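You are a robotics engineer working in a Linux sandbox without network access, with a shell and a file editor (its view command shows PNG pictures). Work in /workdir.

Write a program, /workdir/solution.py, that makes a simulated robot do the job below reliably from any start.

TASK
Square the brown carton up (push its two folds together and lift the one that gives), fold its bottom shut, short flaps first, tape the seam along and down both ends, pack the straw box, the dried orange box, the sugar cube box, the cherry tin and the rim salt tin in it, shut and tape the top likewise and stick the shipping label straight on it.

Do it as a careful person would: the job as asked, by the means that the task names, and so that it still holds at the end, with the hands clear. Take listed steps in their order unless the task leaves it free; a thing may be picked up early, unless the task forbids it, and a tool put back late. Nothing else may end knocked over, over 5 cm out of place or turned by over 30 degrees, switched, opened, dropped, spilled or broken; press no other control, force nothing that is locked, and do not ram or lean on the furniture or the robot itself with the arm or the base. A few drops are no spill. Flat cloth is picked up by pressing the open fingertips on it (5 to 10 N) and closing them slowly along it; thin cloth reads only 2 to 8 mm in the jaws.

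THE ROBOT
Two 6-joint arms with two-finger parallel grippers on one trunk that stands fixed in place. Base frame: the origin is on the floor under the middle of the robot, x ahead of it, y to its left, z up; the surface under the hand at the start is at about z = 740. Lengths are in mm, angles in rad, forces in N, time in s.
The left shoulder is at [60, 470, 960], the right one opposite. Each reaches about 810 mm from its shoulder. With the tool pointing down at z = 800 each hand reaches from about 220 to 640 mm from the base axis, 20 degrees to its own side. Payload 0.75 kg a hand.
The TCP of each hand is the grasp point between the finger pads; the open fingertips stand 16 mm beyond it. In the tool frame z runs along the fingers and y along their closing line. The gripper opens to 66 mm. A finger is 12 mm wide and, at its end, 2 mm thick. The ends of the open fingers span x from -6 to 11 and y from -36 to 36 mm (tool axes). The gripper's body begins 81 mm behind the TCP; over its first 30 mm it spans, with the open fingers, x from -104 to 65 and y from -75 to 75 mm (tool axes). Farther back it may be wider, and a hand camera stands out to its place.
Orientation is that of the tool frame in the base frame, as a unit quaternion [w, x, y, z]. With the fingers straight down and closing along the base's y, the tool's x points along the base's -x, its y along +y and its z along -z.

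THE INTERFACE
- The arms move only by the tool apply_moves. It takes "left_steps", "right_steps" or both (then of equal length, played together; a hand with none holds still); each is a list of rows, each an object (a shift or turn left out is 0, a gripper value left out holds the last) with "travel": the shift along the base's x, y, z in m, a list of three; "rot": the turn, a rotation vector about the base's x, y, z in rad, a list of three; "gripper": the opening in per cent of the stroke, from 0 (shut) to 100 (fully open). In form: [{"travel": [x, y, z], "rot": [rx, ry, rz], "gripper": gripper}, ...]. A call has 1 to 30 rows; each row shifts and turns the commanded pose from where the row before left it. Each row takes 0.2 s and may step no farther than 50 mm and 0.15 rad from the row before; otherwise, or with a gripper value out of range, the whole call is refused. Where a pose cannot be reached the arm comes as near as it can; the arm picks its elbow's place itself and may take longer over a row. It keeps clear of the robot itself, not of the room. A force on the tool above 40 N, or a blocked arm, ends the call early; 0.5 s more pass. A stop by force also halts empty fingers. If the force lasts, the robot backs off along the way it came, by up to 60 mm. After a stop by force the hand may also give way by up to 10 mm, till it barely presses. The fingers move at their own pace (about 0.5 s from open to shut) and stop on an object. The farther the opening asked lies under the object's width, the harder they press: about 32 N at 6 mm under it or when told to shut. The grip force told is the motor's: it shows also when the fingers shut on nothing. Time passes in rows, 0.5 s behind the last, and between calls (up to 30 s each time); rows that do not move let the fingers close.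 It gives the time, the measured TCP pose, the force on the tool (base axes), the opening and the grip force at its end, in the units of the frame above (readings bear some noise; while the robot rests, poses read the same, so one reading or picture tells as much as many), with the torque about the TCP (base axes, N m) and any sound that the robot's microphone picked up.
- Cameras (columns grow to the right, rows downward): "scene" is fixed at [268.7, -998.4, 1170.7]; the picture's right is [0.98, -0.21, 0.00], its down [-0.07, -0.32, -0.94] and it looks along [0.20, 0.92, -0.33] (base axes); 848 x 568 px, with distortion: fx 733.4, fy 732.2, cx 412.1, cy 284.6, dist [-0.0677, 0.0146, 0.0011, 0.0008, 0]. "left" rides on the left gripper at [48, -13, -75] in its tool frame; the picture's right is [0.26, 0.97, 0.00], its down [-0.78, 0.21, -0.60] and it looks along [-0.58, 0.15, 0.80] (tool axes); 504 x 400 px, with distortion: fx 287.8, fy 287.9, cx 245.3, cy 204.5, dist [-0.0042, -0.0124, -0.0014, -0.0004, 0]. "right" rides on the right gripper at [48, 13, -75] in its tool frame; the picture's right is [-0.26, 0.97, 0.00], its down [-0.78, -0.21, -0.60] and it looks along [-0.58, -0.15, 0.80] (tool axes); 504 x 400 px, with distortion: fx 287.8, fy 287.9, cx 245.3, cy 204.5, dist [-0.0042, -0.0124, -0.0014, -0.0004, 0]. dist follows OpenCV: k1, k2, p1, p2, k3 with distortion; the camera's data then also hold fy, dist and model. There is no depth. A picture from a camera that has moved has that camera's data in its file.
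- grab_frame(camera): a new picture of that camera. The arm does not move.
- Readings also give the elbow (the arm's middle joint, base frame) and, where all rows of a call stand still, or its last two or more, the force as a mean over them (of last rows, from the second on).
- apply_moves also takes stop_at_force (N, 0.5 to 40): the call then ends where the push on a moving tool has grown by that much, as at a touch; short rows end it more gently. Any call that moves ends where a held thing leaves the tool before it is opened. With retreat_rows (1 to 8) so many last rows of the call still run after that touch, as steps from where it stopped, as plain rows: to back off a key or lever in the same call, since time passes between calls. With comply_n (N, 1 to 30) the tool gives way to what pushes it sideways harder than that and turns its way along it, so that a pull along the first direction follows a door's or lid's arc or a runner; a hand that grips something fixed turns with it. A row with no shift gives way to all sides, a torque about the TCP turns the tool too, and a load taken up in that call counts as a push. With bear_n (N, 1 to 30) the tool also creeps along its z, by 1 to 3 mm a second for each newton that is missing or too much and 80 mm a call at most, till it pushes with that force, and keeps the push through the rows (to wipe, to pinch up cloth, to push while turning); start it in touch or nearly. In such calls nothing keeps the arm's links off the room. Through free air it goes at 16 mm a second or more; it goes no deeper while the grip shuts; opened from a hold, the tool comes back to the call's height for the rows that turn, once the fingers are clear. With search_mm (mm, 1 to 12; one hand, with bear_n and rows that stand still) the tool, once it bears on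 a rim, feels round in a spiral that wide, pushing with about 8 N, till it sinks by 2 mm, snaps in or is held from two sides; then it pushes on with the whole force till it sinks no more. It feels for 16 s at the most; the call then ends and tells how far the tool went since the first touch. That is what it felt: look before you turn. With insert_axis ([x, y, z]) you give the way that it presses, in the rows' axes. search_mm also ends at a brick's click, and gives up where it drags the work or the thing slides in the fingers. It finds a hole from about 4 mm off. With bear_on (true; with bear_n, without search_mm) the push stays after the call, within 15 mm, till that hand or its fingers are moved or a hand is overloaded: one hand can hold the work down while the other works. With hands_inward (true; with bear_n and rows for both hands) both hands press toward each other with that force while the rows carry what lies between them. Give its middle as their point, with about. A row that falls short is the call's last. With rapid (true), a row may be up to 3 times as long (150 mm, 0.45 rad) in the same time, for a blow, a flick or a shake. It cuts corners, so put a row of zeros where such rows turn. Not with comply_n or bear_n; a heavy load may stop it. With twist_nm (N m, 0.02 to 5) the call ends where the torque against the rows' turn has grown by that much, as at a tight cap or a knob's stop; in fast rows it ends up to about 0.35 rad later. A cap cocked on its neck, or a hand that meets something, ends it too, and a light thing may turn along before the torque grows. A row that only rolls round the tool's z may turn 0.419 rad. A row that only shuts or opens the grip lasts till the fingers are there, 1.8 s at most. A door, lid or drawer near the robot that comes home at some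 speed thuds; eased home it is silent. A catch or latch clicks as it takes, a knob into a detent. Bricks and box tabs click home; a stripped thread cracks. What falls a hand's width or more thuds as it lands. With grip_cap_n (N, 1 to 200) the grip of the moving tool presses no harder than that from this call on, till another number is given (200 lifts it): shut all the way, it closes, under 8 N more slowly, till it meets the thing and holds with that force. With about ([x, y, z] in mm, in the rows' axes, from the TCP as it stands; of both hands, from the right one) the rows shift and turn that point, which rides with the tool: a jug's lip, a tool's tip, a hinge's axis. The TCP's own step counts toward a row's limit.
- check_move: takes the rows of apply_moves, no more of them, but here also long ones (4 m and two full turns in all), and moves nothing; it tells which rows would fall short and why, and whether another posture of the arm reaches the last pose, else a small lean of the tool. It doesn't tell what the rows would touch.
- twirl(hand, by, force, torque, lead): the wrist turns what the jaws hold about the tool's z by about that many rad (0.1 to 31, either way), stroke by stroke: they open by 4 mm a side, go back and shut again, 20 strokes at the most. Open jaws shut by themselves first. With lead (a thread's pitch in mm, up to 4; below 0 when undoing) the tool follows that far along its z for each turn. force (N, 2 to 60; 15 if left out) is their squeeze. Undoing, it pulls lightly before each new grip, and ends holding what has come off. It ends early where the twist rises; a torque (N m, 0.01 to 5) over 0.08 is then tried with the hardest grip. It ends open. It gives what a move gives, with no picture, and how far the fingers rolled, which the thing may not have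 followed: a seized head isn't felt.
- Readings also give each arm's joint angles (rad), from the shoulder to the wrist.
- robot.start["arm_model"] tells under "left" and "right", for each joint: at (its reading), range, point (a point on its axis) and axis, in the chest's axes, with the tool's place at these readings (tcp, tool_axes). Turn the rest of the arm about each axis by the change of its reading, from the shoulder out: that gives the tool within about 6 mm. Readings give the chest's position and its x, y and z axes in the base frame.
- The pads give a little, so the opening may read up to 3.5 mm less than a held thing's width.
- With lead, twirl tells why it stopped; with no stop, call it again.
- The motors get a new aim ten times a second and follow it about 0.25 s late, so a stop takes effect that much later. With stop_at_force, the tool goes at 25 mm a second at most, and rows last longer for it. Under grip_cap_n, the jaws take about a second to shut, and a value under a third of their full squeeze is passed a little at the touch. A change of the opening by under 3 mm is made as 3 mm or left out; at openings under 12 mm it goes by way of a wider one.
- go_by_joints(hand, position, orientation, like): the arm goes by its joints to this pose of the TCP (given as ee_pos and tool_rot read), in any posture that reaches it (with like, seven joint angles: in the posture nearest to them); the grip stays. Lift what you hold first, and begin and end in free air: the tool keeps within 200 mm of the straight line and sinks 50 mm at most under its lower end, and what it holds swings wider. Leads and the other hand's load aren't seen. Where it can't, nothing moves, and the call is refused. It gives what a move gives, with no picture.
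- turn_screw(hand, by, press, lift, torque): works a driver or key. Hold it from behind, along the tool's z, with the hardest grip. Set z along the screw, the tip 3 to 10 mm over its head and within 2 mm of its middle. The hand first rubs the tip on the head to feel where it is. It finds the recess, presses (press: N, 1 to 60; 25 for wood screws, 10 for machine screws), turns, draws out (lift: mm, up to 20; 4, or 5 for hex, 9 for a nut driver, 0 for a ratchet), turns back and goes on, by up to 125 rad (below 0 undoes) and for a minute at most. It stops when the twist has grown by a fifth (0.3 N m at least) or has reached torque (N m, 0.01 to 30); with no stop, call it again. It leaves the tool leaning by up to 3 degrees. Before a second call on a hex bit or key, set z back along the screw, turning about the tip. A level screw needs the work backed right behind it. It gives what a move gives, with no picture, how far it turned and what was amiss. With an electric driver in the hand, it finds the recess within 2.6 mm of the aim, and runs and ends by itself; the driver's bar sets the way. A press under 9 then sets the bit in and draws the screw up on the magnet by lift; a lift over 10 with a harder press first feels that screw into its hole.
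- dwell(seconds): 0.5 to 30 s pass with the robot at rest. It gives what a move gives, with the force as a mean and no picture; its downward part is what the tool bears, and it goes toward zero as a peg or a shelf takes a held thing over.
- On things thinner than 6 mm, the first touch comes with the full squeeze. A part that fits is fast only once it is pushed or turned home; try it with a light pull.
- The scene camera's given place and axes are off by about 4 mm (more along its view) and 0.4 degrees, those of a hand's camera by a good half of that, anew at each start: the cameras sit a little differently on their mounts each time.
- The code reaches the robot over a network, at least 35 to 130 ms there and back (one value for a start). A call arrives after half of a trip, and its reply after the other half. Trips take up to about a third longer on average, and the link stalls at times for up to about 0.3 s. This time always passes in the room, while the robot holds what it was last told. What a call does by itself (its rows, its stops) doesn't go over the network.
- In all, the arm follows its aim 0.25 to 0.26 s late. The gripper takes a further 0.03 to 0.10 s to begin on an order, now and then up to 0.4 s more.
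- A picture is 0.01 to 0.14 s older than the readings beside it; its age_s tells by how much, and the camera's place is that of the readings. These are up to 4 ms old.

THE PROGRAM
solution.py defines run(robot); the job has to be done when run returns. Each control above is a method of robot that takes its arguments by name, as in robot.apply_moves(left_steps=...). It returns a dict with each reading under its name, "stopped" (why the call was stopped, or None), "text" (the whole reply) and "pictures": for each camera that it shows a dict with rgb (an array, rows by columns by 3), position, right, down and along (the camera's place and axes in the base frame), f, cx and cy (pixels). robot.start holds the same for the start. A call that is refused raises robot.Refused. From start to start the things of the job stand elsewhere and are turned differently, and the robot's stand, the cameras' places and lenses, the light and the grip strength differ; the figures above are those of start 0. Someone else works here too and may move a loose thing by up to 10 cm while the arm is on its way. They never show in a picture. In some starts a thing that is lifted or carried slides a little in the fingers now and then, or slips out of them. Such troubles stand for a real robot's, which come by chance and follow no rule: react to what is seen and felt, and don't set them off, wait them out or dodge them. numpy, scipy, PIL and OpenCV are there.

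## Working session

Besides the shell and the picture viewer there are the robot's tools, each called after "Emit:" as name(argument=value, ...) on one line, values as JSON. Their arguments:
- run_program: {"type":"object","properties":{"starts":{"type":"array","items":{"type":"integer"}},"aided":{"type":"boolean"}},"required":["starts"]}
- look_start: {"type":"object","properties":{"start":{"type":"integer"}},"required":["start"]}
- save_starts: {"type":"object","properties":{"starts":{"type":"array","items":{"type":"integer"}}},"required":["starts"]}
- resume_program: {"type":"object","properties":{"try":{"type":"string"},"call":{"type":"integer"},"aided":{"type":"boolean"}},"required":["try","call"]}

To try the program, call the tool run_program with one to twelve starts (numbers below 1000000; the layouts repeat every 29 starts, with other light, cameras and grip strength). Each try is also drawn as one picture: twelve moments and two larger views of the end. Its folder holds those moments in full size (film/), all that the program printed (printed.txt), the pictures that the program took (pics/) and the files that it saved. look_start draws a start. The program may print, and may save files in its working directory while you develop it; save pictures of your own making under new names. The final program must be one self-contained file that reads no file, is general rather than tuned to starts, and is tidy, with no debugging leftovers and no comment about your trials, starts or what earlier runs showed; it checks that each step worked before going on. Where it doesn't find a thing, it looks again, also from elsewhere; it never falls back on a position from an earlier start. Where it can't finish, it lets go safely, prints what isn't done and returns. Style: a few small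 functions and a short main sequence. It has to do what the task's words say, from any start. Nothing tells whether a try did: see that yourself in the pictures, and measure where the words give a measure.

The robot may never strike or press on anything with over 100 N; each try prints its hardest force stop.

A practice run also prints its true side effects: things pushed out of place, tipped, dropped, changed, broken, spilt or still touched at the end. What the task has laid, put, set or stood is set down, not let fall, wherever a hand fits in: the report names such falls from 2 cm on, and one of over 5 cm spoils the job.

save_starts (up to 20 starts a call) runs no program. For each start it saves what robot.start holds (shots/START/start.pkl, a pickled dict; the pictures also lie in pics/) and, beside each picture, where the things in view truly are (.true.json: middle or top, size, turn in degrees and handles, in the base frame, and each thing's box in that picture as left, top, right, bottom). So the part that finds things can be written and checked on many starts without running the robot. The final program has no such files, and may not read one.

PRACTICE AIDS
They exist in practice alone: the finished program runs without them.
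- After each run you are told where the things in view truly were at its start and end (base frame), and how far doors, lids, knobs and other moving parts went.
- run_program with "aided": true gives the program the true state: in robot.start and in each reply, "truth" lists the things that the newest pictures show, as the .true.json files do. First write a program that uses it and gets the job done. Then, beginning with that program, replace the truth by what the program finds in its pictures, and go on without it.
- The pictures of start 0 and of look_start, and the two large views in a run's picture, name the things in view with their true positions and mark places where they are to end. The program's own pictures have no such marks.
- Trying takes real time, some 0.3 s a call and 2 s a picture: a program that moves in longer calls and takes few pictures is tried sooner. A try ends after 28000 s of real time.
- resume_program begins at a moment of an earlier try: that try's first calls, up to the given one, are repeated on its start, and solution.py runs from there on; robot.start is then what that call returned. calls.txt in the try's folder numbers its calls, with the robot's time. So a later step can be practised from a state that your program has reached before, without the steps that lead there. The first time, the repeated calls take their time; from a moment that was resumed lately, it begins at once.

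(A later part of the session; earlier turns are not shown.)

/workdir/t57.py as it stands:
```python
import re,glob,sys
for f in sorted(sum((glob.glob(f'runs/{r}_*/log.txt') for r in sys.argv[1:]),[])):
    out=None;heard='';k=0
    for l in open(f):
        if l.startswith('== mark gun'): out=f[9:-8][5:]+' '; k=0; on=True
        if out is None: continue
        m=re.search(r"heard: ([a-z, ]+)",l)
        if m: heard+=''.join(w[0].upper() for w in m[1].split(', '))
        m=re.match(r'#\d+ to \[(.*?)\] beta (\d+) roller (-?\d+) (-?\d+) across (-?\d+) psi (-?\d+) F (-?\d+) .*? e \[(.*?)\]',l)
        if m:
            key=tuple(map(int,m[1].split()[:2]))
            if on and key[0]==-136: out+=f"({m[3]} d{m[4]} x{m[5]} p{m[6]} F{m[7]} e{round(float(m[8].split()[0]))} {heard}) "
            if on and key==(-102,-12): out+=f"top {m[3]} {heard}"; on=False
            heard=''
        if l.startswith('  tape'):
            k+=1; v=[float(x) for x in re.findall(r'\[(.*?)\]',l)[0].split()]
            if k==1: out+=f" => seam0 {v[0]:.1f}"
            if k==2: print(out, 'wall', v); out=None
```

```bash
cd /workdir && diff steps_111.py steps.py; diff job_111.py job.py; grep -n "def tape_seam" -A75 steps.py
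```

```text
442c442
< def taping(carton, grip, along, down, lean):
---
> def taping(carton, grip, along, down, lean, across=0):
445c445
<     return carton @ pose((along, 0, ON_BOTTOM - down), axes) @ pose(-ROLLER) @ grip
---
>     return carton @ pose((along, across, ON_BOTTOM - down), axes) @ pose(-ROLLER) @ grip
449c449
<     """The gun in the right hand, at work on the carton. Each stage of its way is an along, a down and a lean."""
---
>     """The gun in the right hand, at work on the carton. The stages of its way are as taping() takes them."""
471c471
<             if side < 0 and force > 7:
---
>             if side < 0 and force > 7 and run is runs[0]:
477c477
<             if side < 0:
---
>             if side < 0 and run is runs[0]:
486c486
<         self.roll([(-END, -12, 22), (-END + 12, -18, 23), (-102, -15, 24)])
---
>         self.roll([(-END, -12, 22), (-END + 12, -18, 23), (-108, -15, 24)])
488,489c488,489
<         self.roll([(-102, -15, 24)])
<         self.roll([(-102, -12, 24)] * 3, -Z * 7)
---
>         self.roll([(-108, -15, 24)])
>         self.roll([(-108, -12, 24)] * 3, -Z * 7)
503c503
<     roller.on_end(-1, 1 * bare[0], (55, 11), [(55, 11), (28, 11), (9, 15)])
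---
>     roller.on_end(-1, 1 * bare[0], (55, 11), [(55, 11, 4), (28, 11, 4), (13, 14, 4)], [(3, 16, 4)])
51c51
<             stages = (-END, 9, 15), (0, -12, 32), (END + 12, -12, 55)
---
>             stages = (-END, 3, 16), (0, -12, 32), (END + 12, -12, 55)
340,341c340,341
< def tape(rig, bench, bare):
<     """Tape the seam that the left hand holds shut. The gun goes back to its place whatever comes of it."""
---
> def tape(rig, bench, bare, aside):
>     """Tape the seam that the left hand holds shut, aiming so far beside it. The gun goes back whatever comes of it."""
354c354
<         tape_seam(rig, bench.carton, persist(3, fetch, put_back), bare)
---
>         tape_seam(rig, bench.carton @ pose(Y * aside), persist(3, fetch, put_back), bare)
383c383
<         tape(rig, bench, bare)
---
>         tape(rig, bench, bare, (0, 5, -6, 2, 8)[attempt] * (flaps == SHUT))
391c391
<     retry(rig, seam, 4); rig.mark('taped')
---
>     retry(rig, seam, 5); rig.mark('taped')
496:def tape_seam(rig, carton, grip, bare):
497-    """Up the right end, along the seam and down the left end, where the tape parts as the gun leaves."""
498-    arm, roller = rig.right, Roller(rig, carton, grip)
499-    hanging, clear = arm.goal, min(55, carton[2, 3] + ON_BOTTOM - TABLE - 135)
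500-    rig.bear({rig.left: -Z * 12}, 2)
501-    rig.go(arm, shifted(taping(carton, grip, -END - 25, clear, 14), carton[:3, 1] * 140))
502-    roller.roll([(-END - 22, clear, 14), (-END - 16, 55, 11)], speed=120)
503-    roller.on_end(-1, 1 * bare[0], (55, 11), [(55, 11, 4), (28, 11, 4), (13, 14, 4)], [(3, 16, 4)])
504-    roller.on_top()
505-    rig.heard = ""
506-    roller.on_end(1, 2 * bare[2], (-12, 55), [(0, 55)], [(13, 55)], [(30, 55), (60, 55)])
507-    roller.roll([(END + 10, 60, 46), (END + 24, 56, 33), (END + 26, -35, 24)], speed=80)
508-    rig.go(arm, higher(arm, arm.goal, 15, 572), speed=35)      # near full stretch, a quick move reads as a great force
509-    rig.go(arm, shifted(hanging, Z * (arm.goal[2, 3] + 20 - hanging[2, 3]))); print('rips', 'snap' in rig.heard)
510-
511-
512-# ---------------------------------------------------------------- packing
513-
514-FLOOR = -HINGE_HEIGHTS[1] + BOARD / 2
515-
516-
517-def item_grip(item, pitch, tilt=0):
518-    """The pads on the item's sides, the hand leaning towards its camera by pitch and sideways by tilt."""
519-    return pose(Z * (item.size[2] - 10), turn(X, tilt) @ turn(Y, pitch) @ turn(X, 180)) @ pose((-3.5, 0, -8))
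520-
521-
522-def opening(item):
523-    return min(STROKE, item.size[1] + 20)
524-
525-
526-def lifting(arm, tool):
527-    """The poses by which the hand comes to a grasp, and lifts what it took higher than the carton."""
528-    return [tool @ pose(-Z * 130), tool @ pose(-Z * 35), tool, *(higher(arm, tool, height) for height in (50, 130, 225))]
529-
530-
531-def yaws(item):
532-    return range(0, 360, 20) if item.round else (0, 180)
533-
534-
535-def swept(arm, item, way):
536-    """Points of the hand along its way, and of the forearm at the grasp."""
537-    wrist = apply(way[2], -Z * HAND)
538-    forearm = wrist - Z * 25 + np.outer((50, 100, 150), unit(arm.shoulder + Z * 100 - wrist))
539-    return np.vstack([hand_at(tool, opening(item)) for tool in way[:5]] + [forearm])
540-
541-
542-def stowing(arm, carton, item):
543-    """The poses that lower an item to its slot. The hand only just fits between the long flaps, so it tilts to a lane."""
544-    along, across, pitch = item.slot
545-    half, side = item.size[1] / 2, np.sign(across)
546-    tilt = np.degrees(np.arcsin(across / (item.size[2] - 5 + 100 * cos(pitch))))
547-    lower_edge = carton @ pose((along, across - side * half, FLOOR + 2), turn(X, tilt))
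548-    tool = lower_edge @ pose(Y * side * half) @ item_grip(item, pitch)
549-    rail = tool @ pose(-Z * 92)
550-    entry = pose(rail[:3, 3] - carton[:3, 0] * 0.25 * along, carton[:3, :3] @ item_grip(item, max(pitch, 0))[:3, :3])
551-    inside = [shifted(at @ pose(Z * 92), Z * height) for at, height in ((entry, 105), (rail, 40), (rail, 0))]
552-    return [higher(arm, inside[0], 120), higher(arm, inside[0], 50), *inside]
553-
554-
555-def upright_solid(carton):
556-    return pose((*carton[:2, 3], TABLE + 95), carton[:3, :3]), (LENGTH + 12, WIDTH + 12, 190)
557-
558-
559-# ---------------------------------------------------------------- the label
560-
561-PINCH = vec(15 - LABEL[0] / 2, 0, 0)      # where the fingertips hold the label, from its middle
562-STIFF, LOOSE = 23, 76      # beyond them, so much of it stays straight and so much hangs
563-STEEP, DROOP = 52, 58      # the hand's pitch when it lays the label, and the label's
564-
565-
566-def label_grip(askew, pitch):
567-    """One finger under the label's edge and one over it, pointing along it and down."""
568-    return pose(PINCH, turn(Y, pitch) @ turn(Z, askew) @ np.column_stack([Y, Z, X])) @ pose((-3.7, 0, -16))
569-
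570-
571-def label_spot(carton, along):
```

Emit:
run_program(starts=[203,211,200], aided=true)

```text
start 203: the program ran to its end; ended at 1365 s after 766 calls; force stops 0; side effects: none; picture: runs/112_start203/film.png
truly, at the start (base frame, mm): brown carton middle [475.0, 35.0, 742.0], turned -90.0 degrees; straw box middle [310.0, 156.0, 753.0], turned -89.0 degrees; brown carton inside top [430.0, 35.0, 828.0], turned -90.0 degrees; dried orange box middle [402.0, 339.0, 757.0], turned -90.0 degrees; sugar cube box middle [507.0, 465.0, 755.0], turned -127.0 degrees; cherry tin middle [587.0, 300.0, 760.0], turned 159.0 degrees; rim salt tin middle [646.0, 207.0, 754.0], turned -94.0 degrees; shipping label middle [565.0, -505.0, 815.0], turned -90.0 degrees; brown carton back bottom flap middle [381.0, -135.0, 752.0], turned to 0.0 degrees (shut 90.0, open 0.0); brown carton right bottom flap middle [385.0, -170.0, 745.0], turned to -0.0 degrees (shut 90.0, open 0.0); brown carton back wall middle [475.0, -135.0, 752.0], turned to 178.0 degrees (shut 90.0, open 0.0); brown carton front bottom flap middle [381.0, 35.0, 742.0], turned to 0.0 degrees (shut 90.0, open 0.0); brown carton right wall middle [475.0, -170.0, 745.0], turned to 2.0 degrees (shut 90.0, open 0.0); brown carton left bottom flap middle [385.0, 70.0, 749.0], turned to 0.0 degrees (shut 90.0, open 0.0); brown carton left wall middle [475.0, 70.0, 749.0], turned to 2.0 degrees (shut 90.0, open 0.0); brown carton back top flap middle [569.0, -135.0, 752.0], turned to 0.0 degrees (shut 90.0, open 0.0)
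truly, at the end (base frame, mm): brown carton middle [376.0, -150.0, 792.0], turned 148.0 degrees; shipping label middle [380.0, -96.0, 845.0], turned 58.0 degrees; red tape gun middle [523.0, -372.0, 769.0], turned -6.0 degrees; brown carton front top flap middle [399.0, -113.0, 843.0], turned to 90.2 degrees (shut 90.0, open 0.0); grooved post middle [343.0, -765.0, 797.0], turned 0.0 degrees
truly, parts that move: brown carton back bottom flap turns from 90 (shut) to 0 (open) degrees: 0 at the start, 0 to 90.3 on the way, 90 at the end; brown carton right bottom flap turns from 90 (shut) to 0 (open) degrees: -0 at the start, -0 to 127.2 on the way, 89.7 at the end; brown carton back wall turns from 90 (shut) to 0 (open) degrees: 178 at the start, 45 to 178 on the way, 92.3 at the end; brown carton front bottom flap turns from 90 (shut) to 0 (open) degrees: 0 at the start, -0.2 to 90.3 on the way, 90 at the end; brown carton right wall turns from 90 (shut) to 0 (open) degrees: 2 at the start, 2 to 135 on the way, 87.7 at the end; brown carton left bottom flap turns from 90 (shut) to 0 (open) degrees: 0 at the start, 0 to 126.2 on the way, 89.7 at the end; brown carton left wall turns from 90 (shut) to 0 (open) degrees: 2 at the start, 2 to 135 on the way, 87.7 at the end; brown carton back top flap turns from 90 (shut) to 0 (open) degrees: 0 at the start, -0.8 to 90.3 on the way, 89.9 at the end
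Trying again, as the cherry tin seems to have been moved.
label off by 0.016313614490119664
The carton is packed, taped and labelled. ['taped2 at call 670']

start 211: the program ran to its end; ended at 1226 s after 813 calls; force stops 0; side effects: none; picture: runs/112_start211/film.png
truly, at the start (base frame, mm): brown carton middle [425.0, 85.0, 742.0], turned -90.0 degrees; straw box middle [342.0, 440.0, 753.0], turned 95.0 degrees; brown carton inside top [380.0, 85.0, 828.0], turned -90.0 degrees; dried orange box middle [608.0, 329.0, 757.0], turned -16.0 degrees; sugar cube box middle [386.0, 292.0, 755.0], turned 154.0 degrees; cherry tin middle [297.0, 305.0, 760.0], turned -78.0 degrees; rim salt tin middle [442.0, 484.0, 754.0], turned -139.0 degrees; shipping label middle [515.0, -455.0, 815.0], turned -90.0 degrees; brown carton back bottom flap middle [331.0, -85.0, 752.0], turned to 0.0 degrees (shut 90.0, open 0.0); brown carton front bottom flap middle [331.0, 85.0, 742.0], turned to 0.0 degrees (shut 90.0, open 0.0); brown carton right bottom flap middle [335.0, -120.0, 745.0], turned to -0.0 degrees (shut 90.0, open 0.0); brown carton left bottom flap middle [335.0, 120.0, 749.0], turned to 0.0 degrees (shut 90.0, open 0.0); brown carton back wall middle [425.0, -85.0, 752.0], turned to 178.0 degrees (shut 90.0, open 0.0); brown carton right wall middle [425.0, -120.0, 745.0], turned to 2.0 degrees (shut 90.0, open 0.0); brown carton left wall middle [425.0, 120.0, 749.0], turned to 2.0 degrees (shut 90.0, open 0.0); brown carton back top flap middle [519.0, -85.0, 752.0], turned to 0.0 degrees (shut 90.0, open 0.0)
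truly, at the end (base frame, mm): brown carton middle [366.0, -147.0, 792.0], turned 148.0 degrees; brown carton inside top [413.0, -73.0, 748.0], turned 148.0 degrees; dried orange box middle [448.0, -138.0, 764.0], turned -32.0 degrees; sugar cube box middle [381.0, -96.0, 761.0], turned 150.0 degrees; shipping label middle [515.0, -455.0, 815.0], turned -90.0 degrees; brown carton front top flap middle [385.0, -117.0, 869.0], turned to 53.3 degrees (shut 90.0, open 0.0); brown carton back top flap middle [435.0, -26.0, 869.0], turned to 53.3 degrees (shut 90.0, open 0.0); brown carton right top flap middle [345.0, -28.0, 840.0], turned to 88.9 degrees (shut 90.0, open 0.0); brown carton left top flap middle [476.0, -115.0, 840.0], turned to 88.9 degrees (shut 90.0, open 0.0); brown carton right wall middle [307.0, -6.0, 792.0], turned to 87.8 degrees (shut 90.0, open 0.0); brown carton back wall middle [454.0, 3.0, 792.0], turned to 92.2 degrees (shut 90.0, open 0.0); brown carton front bottom flap middle [389.0, -110.0, 742.0], turned to 90.0 degrees (shut 90.0, open 0.0); brown carton back bottom flap middle [431.0, -33.0, 742.0], turned to 90.0 degrees (shut 90.0, open 0.0); brown carton left wall middle [513.0, -137.0, 792.0], turned to 87.8 degrees (shut 90.0, open 0.0); brown carton left bottom flap middle [476.0, -115.0, 745.0], turned to 89.7 degrees (shut 90.0, open 0.0); red tape gun middle [660.0, 4.0, 769.0], turned -101.0 degrees
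truly, parts that move: brown carton back bottom flap turns from 90 (shut) to 0 (open) degrees: 0 at the start, -0.1 to 90.3 on the way, 90 at the end; brown carton front bottom flap turns from 90 (shut) to 0 (open) degrees: 0 at the start, -0.3 to 90.3 on the way, 90 at the end; brown carton right bottom flap turns from 90 (shut) to 0 (open) degrees: -0 at the start, -0 to 130.5 on the way, 89.7 at the end; brown carton left bottom flap turns from 90 (shut) to 0 (open) degrees: 0 at the start, 0 to 126.9 on the way, 89.7 at the end; brown carton back wall turns from 90 (shut) to 0 (open) degrees: 178 at the start, 45 to 178 on the way, 92.2 at the end; brown carton right wall turns from 90 (shut) to 0 (open) degrees: 2 at the start, 2 to 135 on the way, 87.8 at the end; brown carton left wall turns from 90 (shut) to 0 (open) degrees: 2 at the start, 2 to 135 on the way, 87.8 at the end; brown carton back top flap turns from 90 (shut) to 0 (open) degrees: 0 at the start, -0.2 to 90.3 on the way, 53.3 at the end
Trying again, as the dried orange box seems to have been moved.
Trying again, as the dried orange box seems to have been moved.
Trying again, as the dried orange box seems to have been moved.
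Trying again, as the sugar cube box seems to have been moved.
Trying again, as a move was cut short (stopped in row 1 (left hand): the held thing left the tool; the command
Trying again, as the sugar cube box seems to have been moved.
Trying again, as the sugar cube box seems to have been moved.
Trying again, as the tape gun was not found.
Trying again, as the tape gun was not found.
Trying again, as the tape gun was not found.
Trying again, as the tape gun was not found.
Trying again, as the tape gun was not found.
Trying again, as the tape gun was not found.
Stopped, as a move was cut short (it found no way there; nothing moved). Not done: shutting and taping the top ['gun2 at call 638']

start 200: the program ran to its end; ended at 1179 s after 679 calls; force stops 0; side effects: none; picture: runs/112_start200/film.png
truly, at the start (base frame, mm): brown carton middle [405.0, 15.0, 742.0], turned -104.0 degrees; straw box middle [358.0, 253.0, 753.0], turned 58.0 degrees; brown carton inside top [361.0, 26.0, 828.0], turned -104.0 degrees; dried orange box middle [547.0, 423.0, 757.0], turned 72.0 degrees; sugar cube box middle [471.0, 248.0, 755.0], turned 136.0 degrees; cherry tin middle [355.0, 371.0, 760.0], turned 2.0 degrees; rim salt tin middle [643.0, 206.0, 754.0], turned 165.0 degrees; shipping label middle [539.0, -546.0, 815.0], turned -57.0 degrees; brown carton back wall middle [363.0, -150.0, 752.0], turned to 178.0 degrees (shut 90.0, open 0.0); brown carton back bottom flap middle [272.0, -127.0, 752.0], turned to 0.0 degrees (shut 90.0, open 0.0); brown carton left bottom flap middle [326.0, 71.0, 749.0], turned to 0.0 degrees (shut 90.0, open 0.0); brown carton right bottom flap middle [267.0, -162.0, 745.0], turned to -0.0 degrees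 (shut 90.0, open 0.0); brown carton back top flap middle [454.0, -173.0, 752.0], turned to 0.0 degrees (shut 90.0, open 0.0); brown carton front bottom flap middle [314.0, 38.0, 742.0], turned to 0.0 degrees (shut 90.0, open 0.0); brown carton left wall middle [413.0, 49.0, 749.0], turned to 2.0 degrees (shut 90.0, open 0.0); brown carton front top flap middle [495.0, -8.0, 742.0], turned to 0.0 degrees (shut 90.0, open 0.0)
truly, at the end (base frame, mm): brown carton middle [370.0, -147.0, 792.0], turned 148.0 degrees; shipping label middle [371.0, -93.0, 845.0], turned 59.0 degrees; red tape gun middle [512.0, -336.0, 769.0], turned -4.0 degrees; brown carton front top flap middle [393.0, -111.0, 843.0], turned to 90.1 degrees (shut 90.0, open 0.0); label feeder middle [560.0, -532.0, 777.0], turned -57.0 degrees; grooved post middle [293.0, -765.0, 797.0], turned 0.0 degrees
truly, parts that move: brown carton back wall turns from 90 (shut) to 0 (open) degrees: 178 at the start, 45 to 178 on the way, 92.3 at the end; brown carton back bottom flap turns from 90 (shut) to 0 (open) degrees: 0 at the start, 0 to 90.3 on the way, 90 at the end; brown carton left bottom flap turns from 90 (shut) to 0 (open) degrees: 0 at the start, 0 to 125 on the way, 89.7 at the end; brown carton right bottom flap turns from 90 (shut) to 0 (open) degrees: -0 at the start, -0 to 128.3 on the way, 89.7 at the end; brown carton back top flap turns from 90 (shut) to 0 (open) degrees: 0 at the start, -0.4 to 90.3 on the way, 89.9 at the end; brown carton front bottom flap turns from 90 (shut) to 0 (open) degrees: 0 at the start, -0.5 to 90.3 on the way, 90 at the end; brown carton left wall turns from 90 (shut) to 0 (open) degrees: 2 at the start, 2 to 135 on the way, 87.7 at the end; brown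 carton front top flap turns from 90 (shut) to 0 (open) degrees: 0 at the start, -0.7 to 90.3 on the way, 90.1 at the end
Trying again, as the sugar cube box seems to have been moved.
label off by 0.6811067146857185
The carton is packed, taped and labelled. ['taped2 at call 597']
```

```bash
cd /workdir; python3 t57.py 112; grep -n "  tape" runs/112_*/log.txt; grep -n "== mark" runs/112_start211/log.txt
```

```text
200 (-140 d55 x-3 p12 F-10 e3 ) (-141 d14 x-6 p16 F-7 e4 R) (-137 d-1 x-8 p16 F-10 e5 R)  => seam0 0.9 wall [0.25, 0.18, 0.16]
200 (-140 d56 x-5 p12 F-9 e3 ) (-141 d17 x-10 p16 F-10 e4 RSR) (-139 d6 x-15 p17 F-10 e3 ) (-141 d6 x-16 p17 F-8 e3 R)  => seam0 0.8 wall [0.14, 0.15, 0.1]
203 (-135 d55 x2 p12 F-12 e2 ) (-134 d16 x1 p15 F-5 e4 R) (-133 d0 x0 p17 F-9 e3 R) (-132 d-1 x1 p17 F-10 e4 )  => seam0 0.8 wall [0.26, 0.23, 0.17]
203 (-137 d56 x-2 p13 F-9 e4 ) (-136 d17 x-6 p16 F-11 e4 RSR) (-136 d5 x-2 p17 F-7 e2 ) (-135 d5 x-1 p17 F-8 e2 )  => seam0 0.9 wall [0.16, 0.14, 0.12]
211 (-138 d59 x-2 p12 F-6 e3 ) (-138 d17 x-2 p15 F-6 e4 R) (-138 d5 x-2 p18 F-8 e6 R)  => seam0 0.9 wall [0.25, 0.15, 0.13]
runs/112_start200/log.txt:122:  tape [0.86 0.85 0.85 0.84 0.85 0.83 0.84 0.83 0.82 0.79 0.76 0.77 0.73 0.7  0.7  0.64 0.61 0.54 0.48 0.43 0.42 0.38 0.37] [0.06 0.07 0.07 0.08 0.07 0.07 0.06 0.04 0.05 0.05 0.04 0.05 0.06 0.07 0.06 0.08 0.1  0.08 0.09 0.11 0.13 0.12 0.13]
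runs/112_start200/log.txt:123:  tape [0.25 0.18 0.16] [0.16 0.18 0.14]
runs/112_start200/log.txt:124:  tape [1.12 1.13 1.09] [0.04 0.01 0.02]
runs/112_start200/log.txt:267:  tape [0.85 0.84 0.84 0.83 0.83 0.81 0.84 0.81 0.83 0.79 0.78 0.74 0.73 0.7  0.63 0.58 0.51 0.46 0.39 0.33 0.29 0.26 0.27] [0.05 0.05 0.05 0.04 0.06 0.05 0.03 0.04 0.04 0.03 0.03 0.04 0.04 0.07 0.07 0.07 0.07 0.08 0.09 0.09 0.12 0.12 0.14]
runs/112_start200/log.txt:268:  tape [0.14 0.15 0.1 ] [0.18 0.16 0.18]
runs/112_start200/log.txt:269:  tape [0.72 0.62 0.5 ] [0.05 0.04 0.06]
runs/112_start203/log.txt:152:  tape [0.85 0.84 0.83 0.83 0.84 0.82 0.83 0.81 0.8  0.8  0.8  0.79 0.79 0.77 0.74 0.73 0.73 0.69 0.65 0.6  0.58 0.54 0.55] [0.05 0.07 0.08 0.08 0.07 0.07 0.05 0.05 0.05 0.05 0.04 0.05 0.04 0.07 0.06 0.07 0.08 0.07 0.08 0.1  0.09 0.09 0.11]
runs/112_start203/log.txt:153:  tape [0.26 0.23 0.17] [0.11 0.14 0.15]
runs/112_start203/log.txt:154:  tape [1.06 1.1  1.05] [0.04 0.04 0.04]
runs/112_start203/log.txt:291:  tape [0.87 0.85 0.84 0.84 0.84 0.86 0.84 0.81 0.82 0.8  0.81 0.77 0.77 0.74 0.73 0.69 0.66 0.6  0.56 0.53 0.48 0.46 0.47] [0.04 0.06 0.05 0.05 0.05 0.04 0.03 0.03 0.04 0.04 0.04 0.03 0.03 0.08 0.04 0.06 0.07 0.07 0.09 0.07 0.09 0.09 0.09]
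runs/112_start203/log.txt:292:  tape [0.16 0.14 0.12] [0.17 0.17 0.18]
runs/112_start203/log.txt:293:  tape [1.16 1.05 1.07] [-0.07 -0.07 -0.06]
runs/112_start211/log.txt:141:  tape [0.88 0.84 0.84 0.83 0.82 0.84 0.81 0.82 0.81 0.79 0.82 0.8  0.79 0.79 0.82 0.78 0.78 0.8  0.77 0.77 0.73 0.74 0.76] [0.07 0.06 0.07 0.07 0.06 0.06 0.06 0.05 0.04 0.05 0.03 0.04 0.04 0.06 0.06 0.07 0.07 0.07 0.09 0.09 0.1  0.11 0.11]
runs/112_start211/log.txt:142:  tape [0.25 0.15 0.13] [0.16 0.18 0.2 ]
runs/112_start211/log.txt:143:  tape [1.07 1.01 1.04] [-0.02 -0.   -0.02]
10:== mark bench at call 70
17:== mark cleared at call 93
35:== mark square at call 136
49:== mark stood at call 150
56:== mark short at call 161
62:== mark swivelled at call 177
74:== mark long at call 216
82:== mark gun at call 233
144:== mark taped at call 320
157:== mark flipped at call 332
159:== mark upright at call 339
224:== mark filled at call 540
235:== mark short2 at call 563
241:== mark swivelled2 at call 580
253:== mark long2 at call 617
261:== mark gun2 at call 638
```

View /workdir/runs/112_start211/film.png

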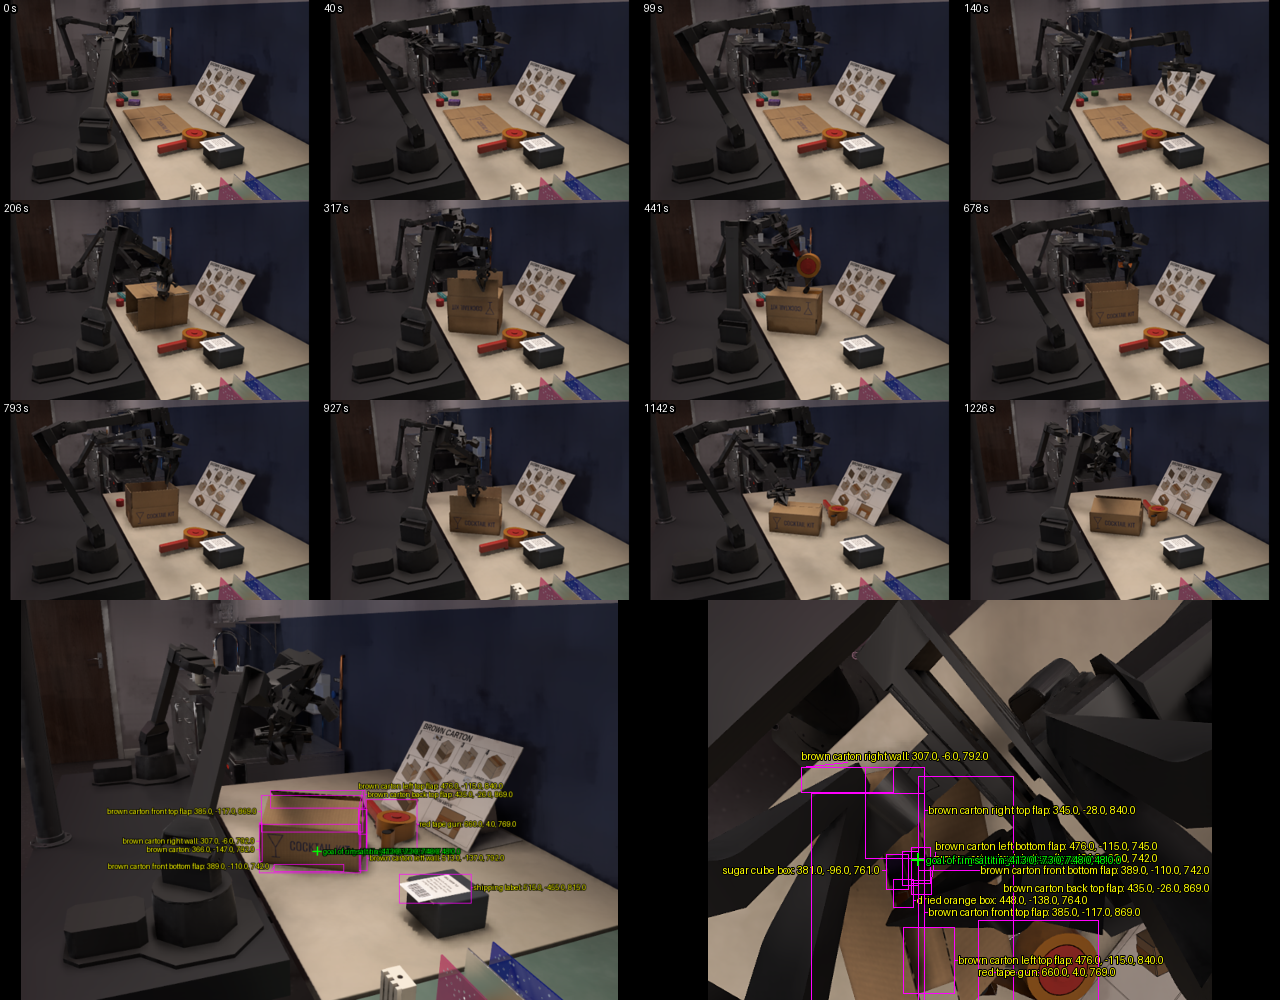

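```bash
cd /workdir && sed -n 253,330p runs/112_start211/log.txt | cut -c1-260; cat runs/112_start211/printed.txt | cut -c1-400
```

```text
== mark long2 at call 617
#621 located [407.7 -76.1 792.8] 57.5 sq 88.1 [90 90 90 90] m 0.93 | #621  =
#623 tape g seen true [472.0, -309.0, 769.0] 6.0 tilt 0 STALE est [ 472.8 -313.8    5.4] score 0.89 m 0.98
#632 gripped gun [472.0, -310.0, 769.0] 6.0 0 740.0 grip at [-49.4 -17.2  -2.4] beta 11.7 w 21.8 F 13.0 e [ 0.  1. -0.] [-0.16  0.42 -2.7 ] 
#634 tight gun [493.0, -311.0, 813.0] 6.0 19 734.0 grip at [-51.9 -16.6  28.5] beta 31.3 w 21.8 F 24.7 e [ 1. -1. -0.] [-0.09  0.72 -2.81] 
#635 lifted gun [463.0, -313.0, 921.0] 7.0 54 779.0 grip at [-52.7 -16.1  25.6] beta 40.4 w 21.8 F 24.2 e [-2. -1. -1.] [ 0.04  1.66 -2.91] 
#637 hanging gun [429.0, -404.0, 1028.0] 68.0 91 874.0 grip at [-51.8 -18.4  30.3] beta 41.0 w 21.8 F 24.2 e [ 1. -2. -1.] [ 0.88  1.23 -1.52] 
in hand (array([-51.09, -13.93,  28.64,  -0.7 ,  38.92]), np.float64(0.6966292134831461))
== mark gun2 at call 638
#641 to [-152   55   11] beta 40 roller -152 49 across -8 psi 11 F -1 -0 e [-1. -1.  4.] #641  front [362.0, -146.0, 792.0] 148.0 90 in [408.0, -73.0, 748.0] 148.0 kB=90 kT=89 fT=90 rB=90 rT=90 rw=87.8
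#642 to [-148   55   11] beta 40 roller -145 54 across -6 psi 10 F -5 -5 e [-0. -1. -0.] #642  =
#643 to [-148   55   11    4] beta 40 roller -147 55 across -3 psi 10 F -7 -5 e [-0. -1. -3.] #643  =
#645 to [-136   55   11    4] beta 39 roller -137 54 across 2 psi 12 F -7 -6 e [ 6. -1. -0.] #645  =
#646 to [-134   13   14    4] beta 36 roller -138 17 across 12 psi 16 F -8 -7 e [ 5. -2. -5.] #646  =
#647 to [-148   13   14    4] beta 36 roller -149 12 across 11 psi 13 F 7 -6 e [-2.  1.  0.] #647  =
#648 to [-148    3   16    4] beta 36 roller -149 7 across 13 psi 15 F -2 -7 e [-3.  0. -4.] #648  =
#651 to [-136    3   16    4] beta 36 roller -132 -2 across 11 psi 16 F -7 -2 e [ 6. -0.  5.] #651  =
#652 to [-134    3   16    4] beta 35 roller -132 -2 across 13 psi 17 F -9 -2 e [ 8. -2.  5.] #652  =
#653 to [-148    3   16    4] beta 35 roller -149 -0 across 15 psi 16 F 4 -3 e [1. 1. 4.] #653  =
again (array([-49.46, -14.6 ,  25.28,  -0.22,  33.27]), np.float64(0.5066666666666667))
#655 to [-148   55   11    4] beta 35 roller -151 51 across -10 psi 11 F 0 -1 e [-1. -1.  4.] #655  =
#657 to [-136   55   11    4] beta 33 roller -136 60 across -5 psi 14 F -10 -7 e [10. -3. -6.] #657  =
  #658 >> ['stopped in row 6 (right hand): the held thing left the tool; the commanded pose is now the measured one']
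Trying again, as the tape gun was not found.
Trying again, as the tape gun was not found.
Trying again, as the tape gun was not found.
Trying again, as the tape gun was not found.
Trying again, as the tape gun was not found.
Trying again, as the tape gun was not found.
Stopped, as a move was cut short (it found no way there; nothing moved). Not done: shutting and taping the top; sticking the label on.
DONE
Trying again, as the dried orange box seems to have been moved.
Trying again, as the dried orange box seems to have been moved.
Trying again, as the dried orange box seems to have been moved.
Trying again, as the sugar cube box seems to have been moved.
Trying again, as a move was cut short (stopped in row 1 (left hand): the held thing left the tool; the command
Trying again, as the sugar cube box seems to have been moved.
Trying again, as the sugar cube box seems to have been moved.
Trying again, as the tape gun was not found.
Trying again, as the tape gun was not found.
Trying again, as the tape gun was not found.
Trying again, as the tape gun was not found.
Trying again, as the tape gun was not found.
Trying again, as the tape gun was not found.
Stopped, as a move was cut short (it found no way there; nothing moved). Not done: shutting and taping the top ['gun2 at call 638']
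```

```bash
cd /workdir && sed -n 330,512p steps.py
```

```text
    """From just above, come down on something and push on it."""
    rig.settle(arm, tolerance=2)
    rig.go(arm, tool, speed=25)
    rig.bear({arm: -Z * force}, 3)


def lift(rig, arm, height=14):
    rig.bear({arm: 0 * Z}, 2)
    rig.go(arm, higher(arm, arm.goal, min(height, 40)), higher(arm, arm.goal, height))


def hold_down(rig, tool, force, **options):
    """Shift the left hand to this pose on the carton's top, and press there."""
    lift(rig, rig.left)
    rig.go(rig.left, shifted(tool, Z * 14), **options)
    press(rig, rig.left, tool, force)


def swivel(rig, start, end):
    """Pinch a standing flap and slide the carton round by it."""
    def way(arm, along, lean, roll):
        axes = turn(Y, lean) @ turn(Z, roll) @ DOWN
        depth = np.interp(abs(lean), (20, 33), (35, 17))      # a leaning hand's cameras come near the flap's edge
        grip = inverse(start) @ pose(hinge_of(start, Y * -arm.side), start[:3, :3]) @ pose((along, 0, FLAP - depth), axes)
        held = [between(start, end, t) @ grip for t in np.linspace(0, 1, 7)]
        return [shifted(held[0], Z * 70), *held, shifted(held[-1], Z * 70)]

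    options = [(arm, easiest(arm, [way(arm, along, lean, roll) for lean in (0, 20, -20, 33, -33)
                                   for along in (0, 45, -45, 90, -90) for roll in (0, 180)])) for arm in rig.arms]
    arm, poses = max(options, key=lambda option: ease(*option))
    above(rig, {arm: poses[0]}, 0, {arm: 40})
    rig.go(arm, poses[1])
    rig.settle(arm)
    rig.grip(arm, 0); rig.angles(f'pinched {rig.width(arm)}')
    rig.go(arm, *poses[2:-1], speed=90)
    rig.settle(arm); rig.angles('swivelled')
    rig.grip(arm, 40)
    rig.go(arm, poses[-1]); rig.angles('let go')


# ---------------------------------------------------------------- the tape gun

ROLLER, NOSE, HANDLE = vec(142, -50, 0), vec(153, -50, -27), vec(-44, -17, -12)      # x to its nose, z up as it lies
HANG, GUN_WEIGHT = 40, 4


def gun_grip(pitch):
    """The hand on the gun's handle, leaning towards the handle's end."""
    return pose(HANDLE, turn(Y, -pitch) @ turn(X, 180)) @ pose(-Z * 10)


def tipping(arm, gun):
    """The gun is too heavy to be held level. So the hand lets it swivel on its nose, then draws it back and steeper."""
    def way(askew, draw):
        lying = gun @ pose(HANDLE + Z * 29, turn(Z, askew)) @ pose(-HANDLE)
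        swivelling = [lying @ pose(NOSE, turn(Y, a)) @ pose(-NOSE) @ gun_grip(12 + a) for a in np.linspace(0, HANG - 12, 5)]
        steeper = [lying @ pose(NOSE - X * draw * a, turn(Y, HANG - 12 + a)) @ pose(-NOSE) @ gun_grip(HANG)
                   for a in (9, 18, 26)]
        return [shifted(swivelling[0], Z * 45), *swivelling, *steeper, higher(arm, steeper[-1], 60)]

    return easiest(arm, [way(askew, draw) for draw in (2.5, 4, 5.5) for askew in (0, 4, -4, 8, -8, 12, -12, 15, -15)], 0.12)


def turning_round(arm, tool):
    """The poses that take the gun, as it was picked up, high over the table and round until it hangs."""
    start, end = bearing(tool[:3, 1]) + 90, 57 + 180 * np.sign(arm.solve(tool)[5])
    turns = [turn(Z, start + (end - start) * t) @ turn(Y, 52 + 38 * t) for t in np.linspace(0.2, 1, 9)]
    return [higher(arm, tool, 45)] + [pose((400, -420, 1080), axes @ gun_grip(HANG)[:3, :3]) for axes in turns]


def take_gun(rig, gun):
    """Lift the gun off the table, and turn it till it hangs from the hand."""
    arm = rig.right
    way = tipping(arm, gun.pose)
    above(rig, {arm: way[0]}, 100, {arm: 46})
    rig.go(arm, way[0])
    rig.settle(arm)
    rig.go(arm, way[1], speed=50)
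    rig.settle(arm)
    rig.grip(arm, 0, grip_cap_n=13); rig.gun('gripped')
    if not has_gun(rig):
        raise Failed("the fingers missed the tape gun's handle")
    rig.go(arm, *way[2:6], speed=60, loads={arm: Z * GUN_WEIGHT / 2})
    rig.grip(arm, 0, grip_cap_n=200); rig.gun('tight')
    rig.go(arm, *way[6:], speed=80, loads={arm: Z * GUN_WEIGHT}); rig.gun('lifted')
    rig.go(arm, *turning_round(arm, way[-1])); rig.gun('hanging')


def has_gun(rig):
    return 15 < rig.width(rig.right) < 32


def put_gun_back(rig, place):
    """Take the gun high up from wherever the hand has it, and lay it down there."""
    arm = rig.right
    way = tipping(arm, place)
    high = turning_round(arm, way[-1])
    over_flaps = 140 * (arm.goal[1, 3] > -300)
    raised = higher(arm, arm.goal, max(0, high[-1][2, 3] + over_flaps - arm.goal[2, 3]), 580)
    rig.go(arm, raised, speed=70, loads={arm: Z * GUN_WEIGHT})
    rig.swing({arm: arm.solve(shifted(high[-1], Z * over_flaps), arm.q)}, speed=120)
    rig.go(arm, *high[::-1], way[-1]); rig.gun('back')
    rig.go(arm, *(shifted(tool, Z * 18) for tool in way[8:5:-1]), way[5], speed=80); rig.gun('nose down')
    rig.grip(arm, 0, grip_cap_n=13)
    rig.go(arm, *way[4:1:-1], shifted(way[1], Z * 2), speed=50, loads={arm: 0 * Z}); rig.gun('lying')
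    rig.grip(arm, 46, grip_cap_n=200)
    rig.go(arm, way[0], higher(arm, way[0], 100)); rig.gun('let go')


END = LENGTH / 2 + BOARD + 12      # the roller's middle when it is on an end wall


def taping(carton, grip, along, down, lean, across=0):
    """The hand that has the roller so far along the seam and down from the top, and the handle leaning ahead."""
    axes = turn(Y, lean) @ np.column_stack([-Z, -X, Y])
    return carton @ pose((along, across, ON_BOTTOM - down), axes) @ pose(-ROLLER) @ grip


class Roller:
    """The gun in the right hand, at work on the carton. The stages of its way are as taping() takes them."""

    def __init__(self, rig, carton, grip):
        self.rig, self.carton, self.grip = rig, carton, grip

    def roll(self, stages, push=0 * Z, speed=50):
        rig, arm = self.rig, self.rig.right
        way = [higher(arm, taping(self.carton, self.grip, *stage), 0, 599) for stage in stages]
        lever = apply(way[-1] @ inverse(self.grip), ROLLER) - way[-1][:3, 3]
        rig.go(arm, *way, speed=speed, loads={arm: np.r_[push + Z * GUN_WEIGHT, np.cross(lever, push)]}); rig.tp(self.carton, stages[-1])

    def allow_for_slip(self):
        with suppress(Failed):
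            self.grip = gun_in_hand(self.rig); print('again', self.rig.dbg)

    def on_end(self, side, rips, last, *runs):
        """Roll on an end wall, harder each time, till the tape is heard to rip off the roll so often as it sticks.

        The roller would catch on the carton's edge, so it begins each run from outside."""
        rig, arm, inward = self.rig, self.rig.right, self.carton[:3, 0] * -side
        for force, run in product((6.5, 9, 12), runs):
            self.roll([(side * (END + 12), *last)] * 2)
            if side < 0 and force > 7 and run is runs[0]:
                self.allow_for_slip()
            self.roll([(side * (END + 12), *run[0])], speed=80)
            rig.settle(arm, tolerance=2)
            self.roll([(side * END, *run[0])] * 5, inward * force)
            given = np.clip(inward @ (arm.tool - arm.goal)[:3, 3] - 4, 0, 10)      # by the gun, in a weak grip
            if side < 0 and run is runs[0]:
                rig.heard = ""      # the first press may only have met the other seam's tape
            self.roll([(side * (END - given), *stage) for stage in run], inward * force)
            last = run[-1]
            if run is runs[-1] and rig.heard.count("rip") >= rips:
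                return

    def on_top(self):
        """From the right end's edge to the left one's. The left hand steps aside for the gun."""
        self.roll([(-END, -12, 22), (-END + 12, -18, 23), (-108, -15, 24)])
        self.allow_for_slip()
        self.roll([(-108, -15, 24)])
        self.roll([(-108, -12, 24)] * 3, -Z * 7)
        self.roll([(-60, -12, 26)], -Z * 7)
        hold_down(self.rig, shifted(holding_seam(self.carton, 20), self.carton[:3, 1] * -70), 12)
        self.roll([(0, -12, 32), (123, -12, 53)], -Z * 7, 60)
        self.roll([(END - 6, -19, 54), (END + 12, -12, 55)])


def tape_seam(rig, carton, grip, bare):
    """Up the right end, along the seam and down the left end, where the tape parts as the gun leaves."""
    arm, roller = rig.right, Roller(rig, carton, grip)
    hanging, clear = arm.goal, min(55, carton[2, 3] + ON_BOTTOM - TABLE - 135)
    rig.bear({rig.left: -Z * 12}, 2)
    rig.go(arm, shifted(taping(carton, grip, -END - 25, clear, 14), carton[:3, 1] * 140))
    roller.roll([(-END - 22, clear, 14), (-END - 16, 55, 11)], speed=120)
    roller.on_end(-1, 1 * bare[0], (55, 11), [(55, 11, 4), (28, 11, 4), (13, 14, 4)], [(3, 16, 4)])
    roller.on_top()
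    rig.heard = ""
    roller.on_end(1, 2 * bare[2], (-12, 55), [(0, 55)], [(13, 55)], [(30, 55), (60, 55)])
    roller.roll([(END + 10, 60, 46), (END + 24, 56, 33), (END + 26, -35, 24)], speed=80)
    rig.go(arm, higher(arm, arm.goal, 15, 572), speed=35)      # near full stretch, a quick move reads as a great force
    rig.go(arm, shifted(hanging, Z * (arm.goal[2, 3] + 20 - hanging[2, 3]))); print('rips', 'snap' in rig.heard)


# ---------------------------------------------------------------- packing
```

```bash
cd /workdir && sed -n 638,700p runs/112_start211/calls.txt | cut -c1-220; grep -n "def gun_in_hand" -B2 -A32 see.py steps.py
```

```text
638 1031.6 s grab_frame
639 1032.7 s apply_moves
640 1034.5 s apply_moves
641 1037.1 s apply_moves
642 1038.0 s apply_moves
643 1038.8 s apply_moves
644 1039.5 s apply_moves
645 1041.3 s apply_moves
646 1043.1 s apply_moves
647 1044.2 s apply_moves
648 1045.0 s apply_moves
649 1045.8 s apply_moves
650 1046.5 s apply_moves
651 1048.3 s apply_moves
652 1049.0 s apply_moves
653 1050.2 s apply_moves
654 1050.2 s grab_frame
655 1051.8 s apply_moves
656 1052.5 s apply_moves
657 1054.3 s apply_moves
658 1056.4 s apply_moves
659 1057.4 s apply_moves
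660 1058.3 s apply_moves
661 1060.6 s go_by_joints
662 1061.9 s apply_moves
663 1063.9 s apply_moves
664 1063.9 s grab_frame
665 1065.2 s apply_moves
666 1065.3 s grab_frame
667 1066.6 s apply_moves
668 1066.6 s grab_frame
669 1067.8 s apply_moves
670 1067.8 s grab_frame
671 1070.2 s apply_moves
672 1070.2 s grab_frame
673 1074.2 s apply_moves
674 1074.3 s grab_frame
675 1076.9 s apply_moves
676 1077.0 s grab_frame
677 1079.6 s apply_moves
678 1079.6 s grab_frame
679 1082.3 s apply_moves
680 1082.3 s grab_frame
681 1084.1 s apply_moves
682 1084.2 s grab_frame
683 1085.2 s apply_moves
684 1086.1 s apply_moves
685 1088.0 s go_by_joints
686 1088.8 s apply_moves
687 1090.7 s apply_moves
688 1090.8 s grab_frame
689 1092.3 s apply_moves
690 1092.3 s grab_frame
691 1093.7 s apply_moves
692 1093.8 s grab_frame
693 1095.1 s apply_moves
694 1095.1 s grab_frame
695 1097.6 s apply_moves
696 1097.7 s grab_frame
697 1101.7 s apply_moves
698 1101.8 s grab_frame
699 1104.2 s apply_moves
700 1104.2 s grab_frame
see.py-170-
see.py-171-
see.py:172:def gun_in_hand(rig):
see.py-173-    """The pose of the hand on the gun, from the amber roll and from the red handle beyond the fingers, which mirror it."""
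see.py-174-    view = rig.look(rig.right)
see.py-175-    red, amber = ramp(-view.green, 0.12, 0.3), ramp(view.warm + view.green, 0.55, 0.9)
see.py-176-    beyond = np.arange(len(red))[:, None] < 0.35 * len(red)
see.py-177-
see.py-178-    def grip(x):
see.py-179-        return pose(x[:3], turn(Z, x[3]) @ turn(Y, -x[4]) @ turn(X, 180))
see.py-180-
see.py-181-    x, matched = fit([(view, (red * beyond, (1 - red) * beyond), slice(1)), (view, (amber, 1 - amber), slice(1, 2))],
see.py-182-                     lambda x: apply(view.tool @ inverse(grip(x)), GUN_PARTS),
see.py-183-                     vec(-53, -16, -3, 0, 46), vec(8, 1, 4, 1, 10), (30, 15, 8, 4, 4))
see.py-184-    rig.dbg = x, matched
see.py-185-    if matched < 0.25 or not 25 < x[4] < 62:
see.py-186-        raise Failed("the tape gun does not sit well in the hand")
see.py-187-    return grip(x)
see.py-188-
see.py-189-
see.py-190-def label_at(rig, expected, pivot, droop):
see.py-191-    """The label's pose, from the left camera, if it were not bent down at the pivot by about this angle."""
see.py-192-    def placed(x):
see.py-193-        return expected @ pose(pivot + (*x[:2], 0), turn(Z, x[2]))
see.py-194-
see.py-195-    for offset in (-130, 110, 230), (-60, 190, 220):
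see.py-196-        view = picture(rig, rig.left, expected[:3, 3], [offset + vec(-0.6, 1, 0) * more for more in (0, 40, 80)])
see.py-197-        x, matched = fit(layers([view], paper),
see.py-198-                         lambda x: apply(placed(x) @ pose(axes=turn(Y, x[3])), [block(-pivot, LABEL)]),
see.py-199-                         vec(0, 0, 0, droop), vec(5, 5, 6, 1 + droop / 6), (30, 15, 7, 3, 3), 4)
see.py-200-        rig.dbg = x, matched; print('label', x, matched)
see.py-201-        if matched > 0.35:
see.py-202-            return placed(x) @ pose(-pivot)
see.py-203-    raise Failed("the shipping label is not where it should be")
see.py-204-
```

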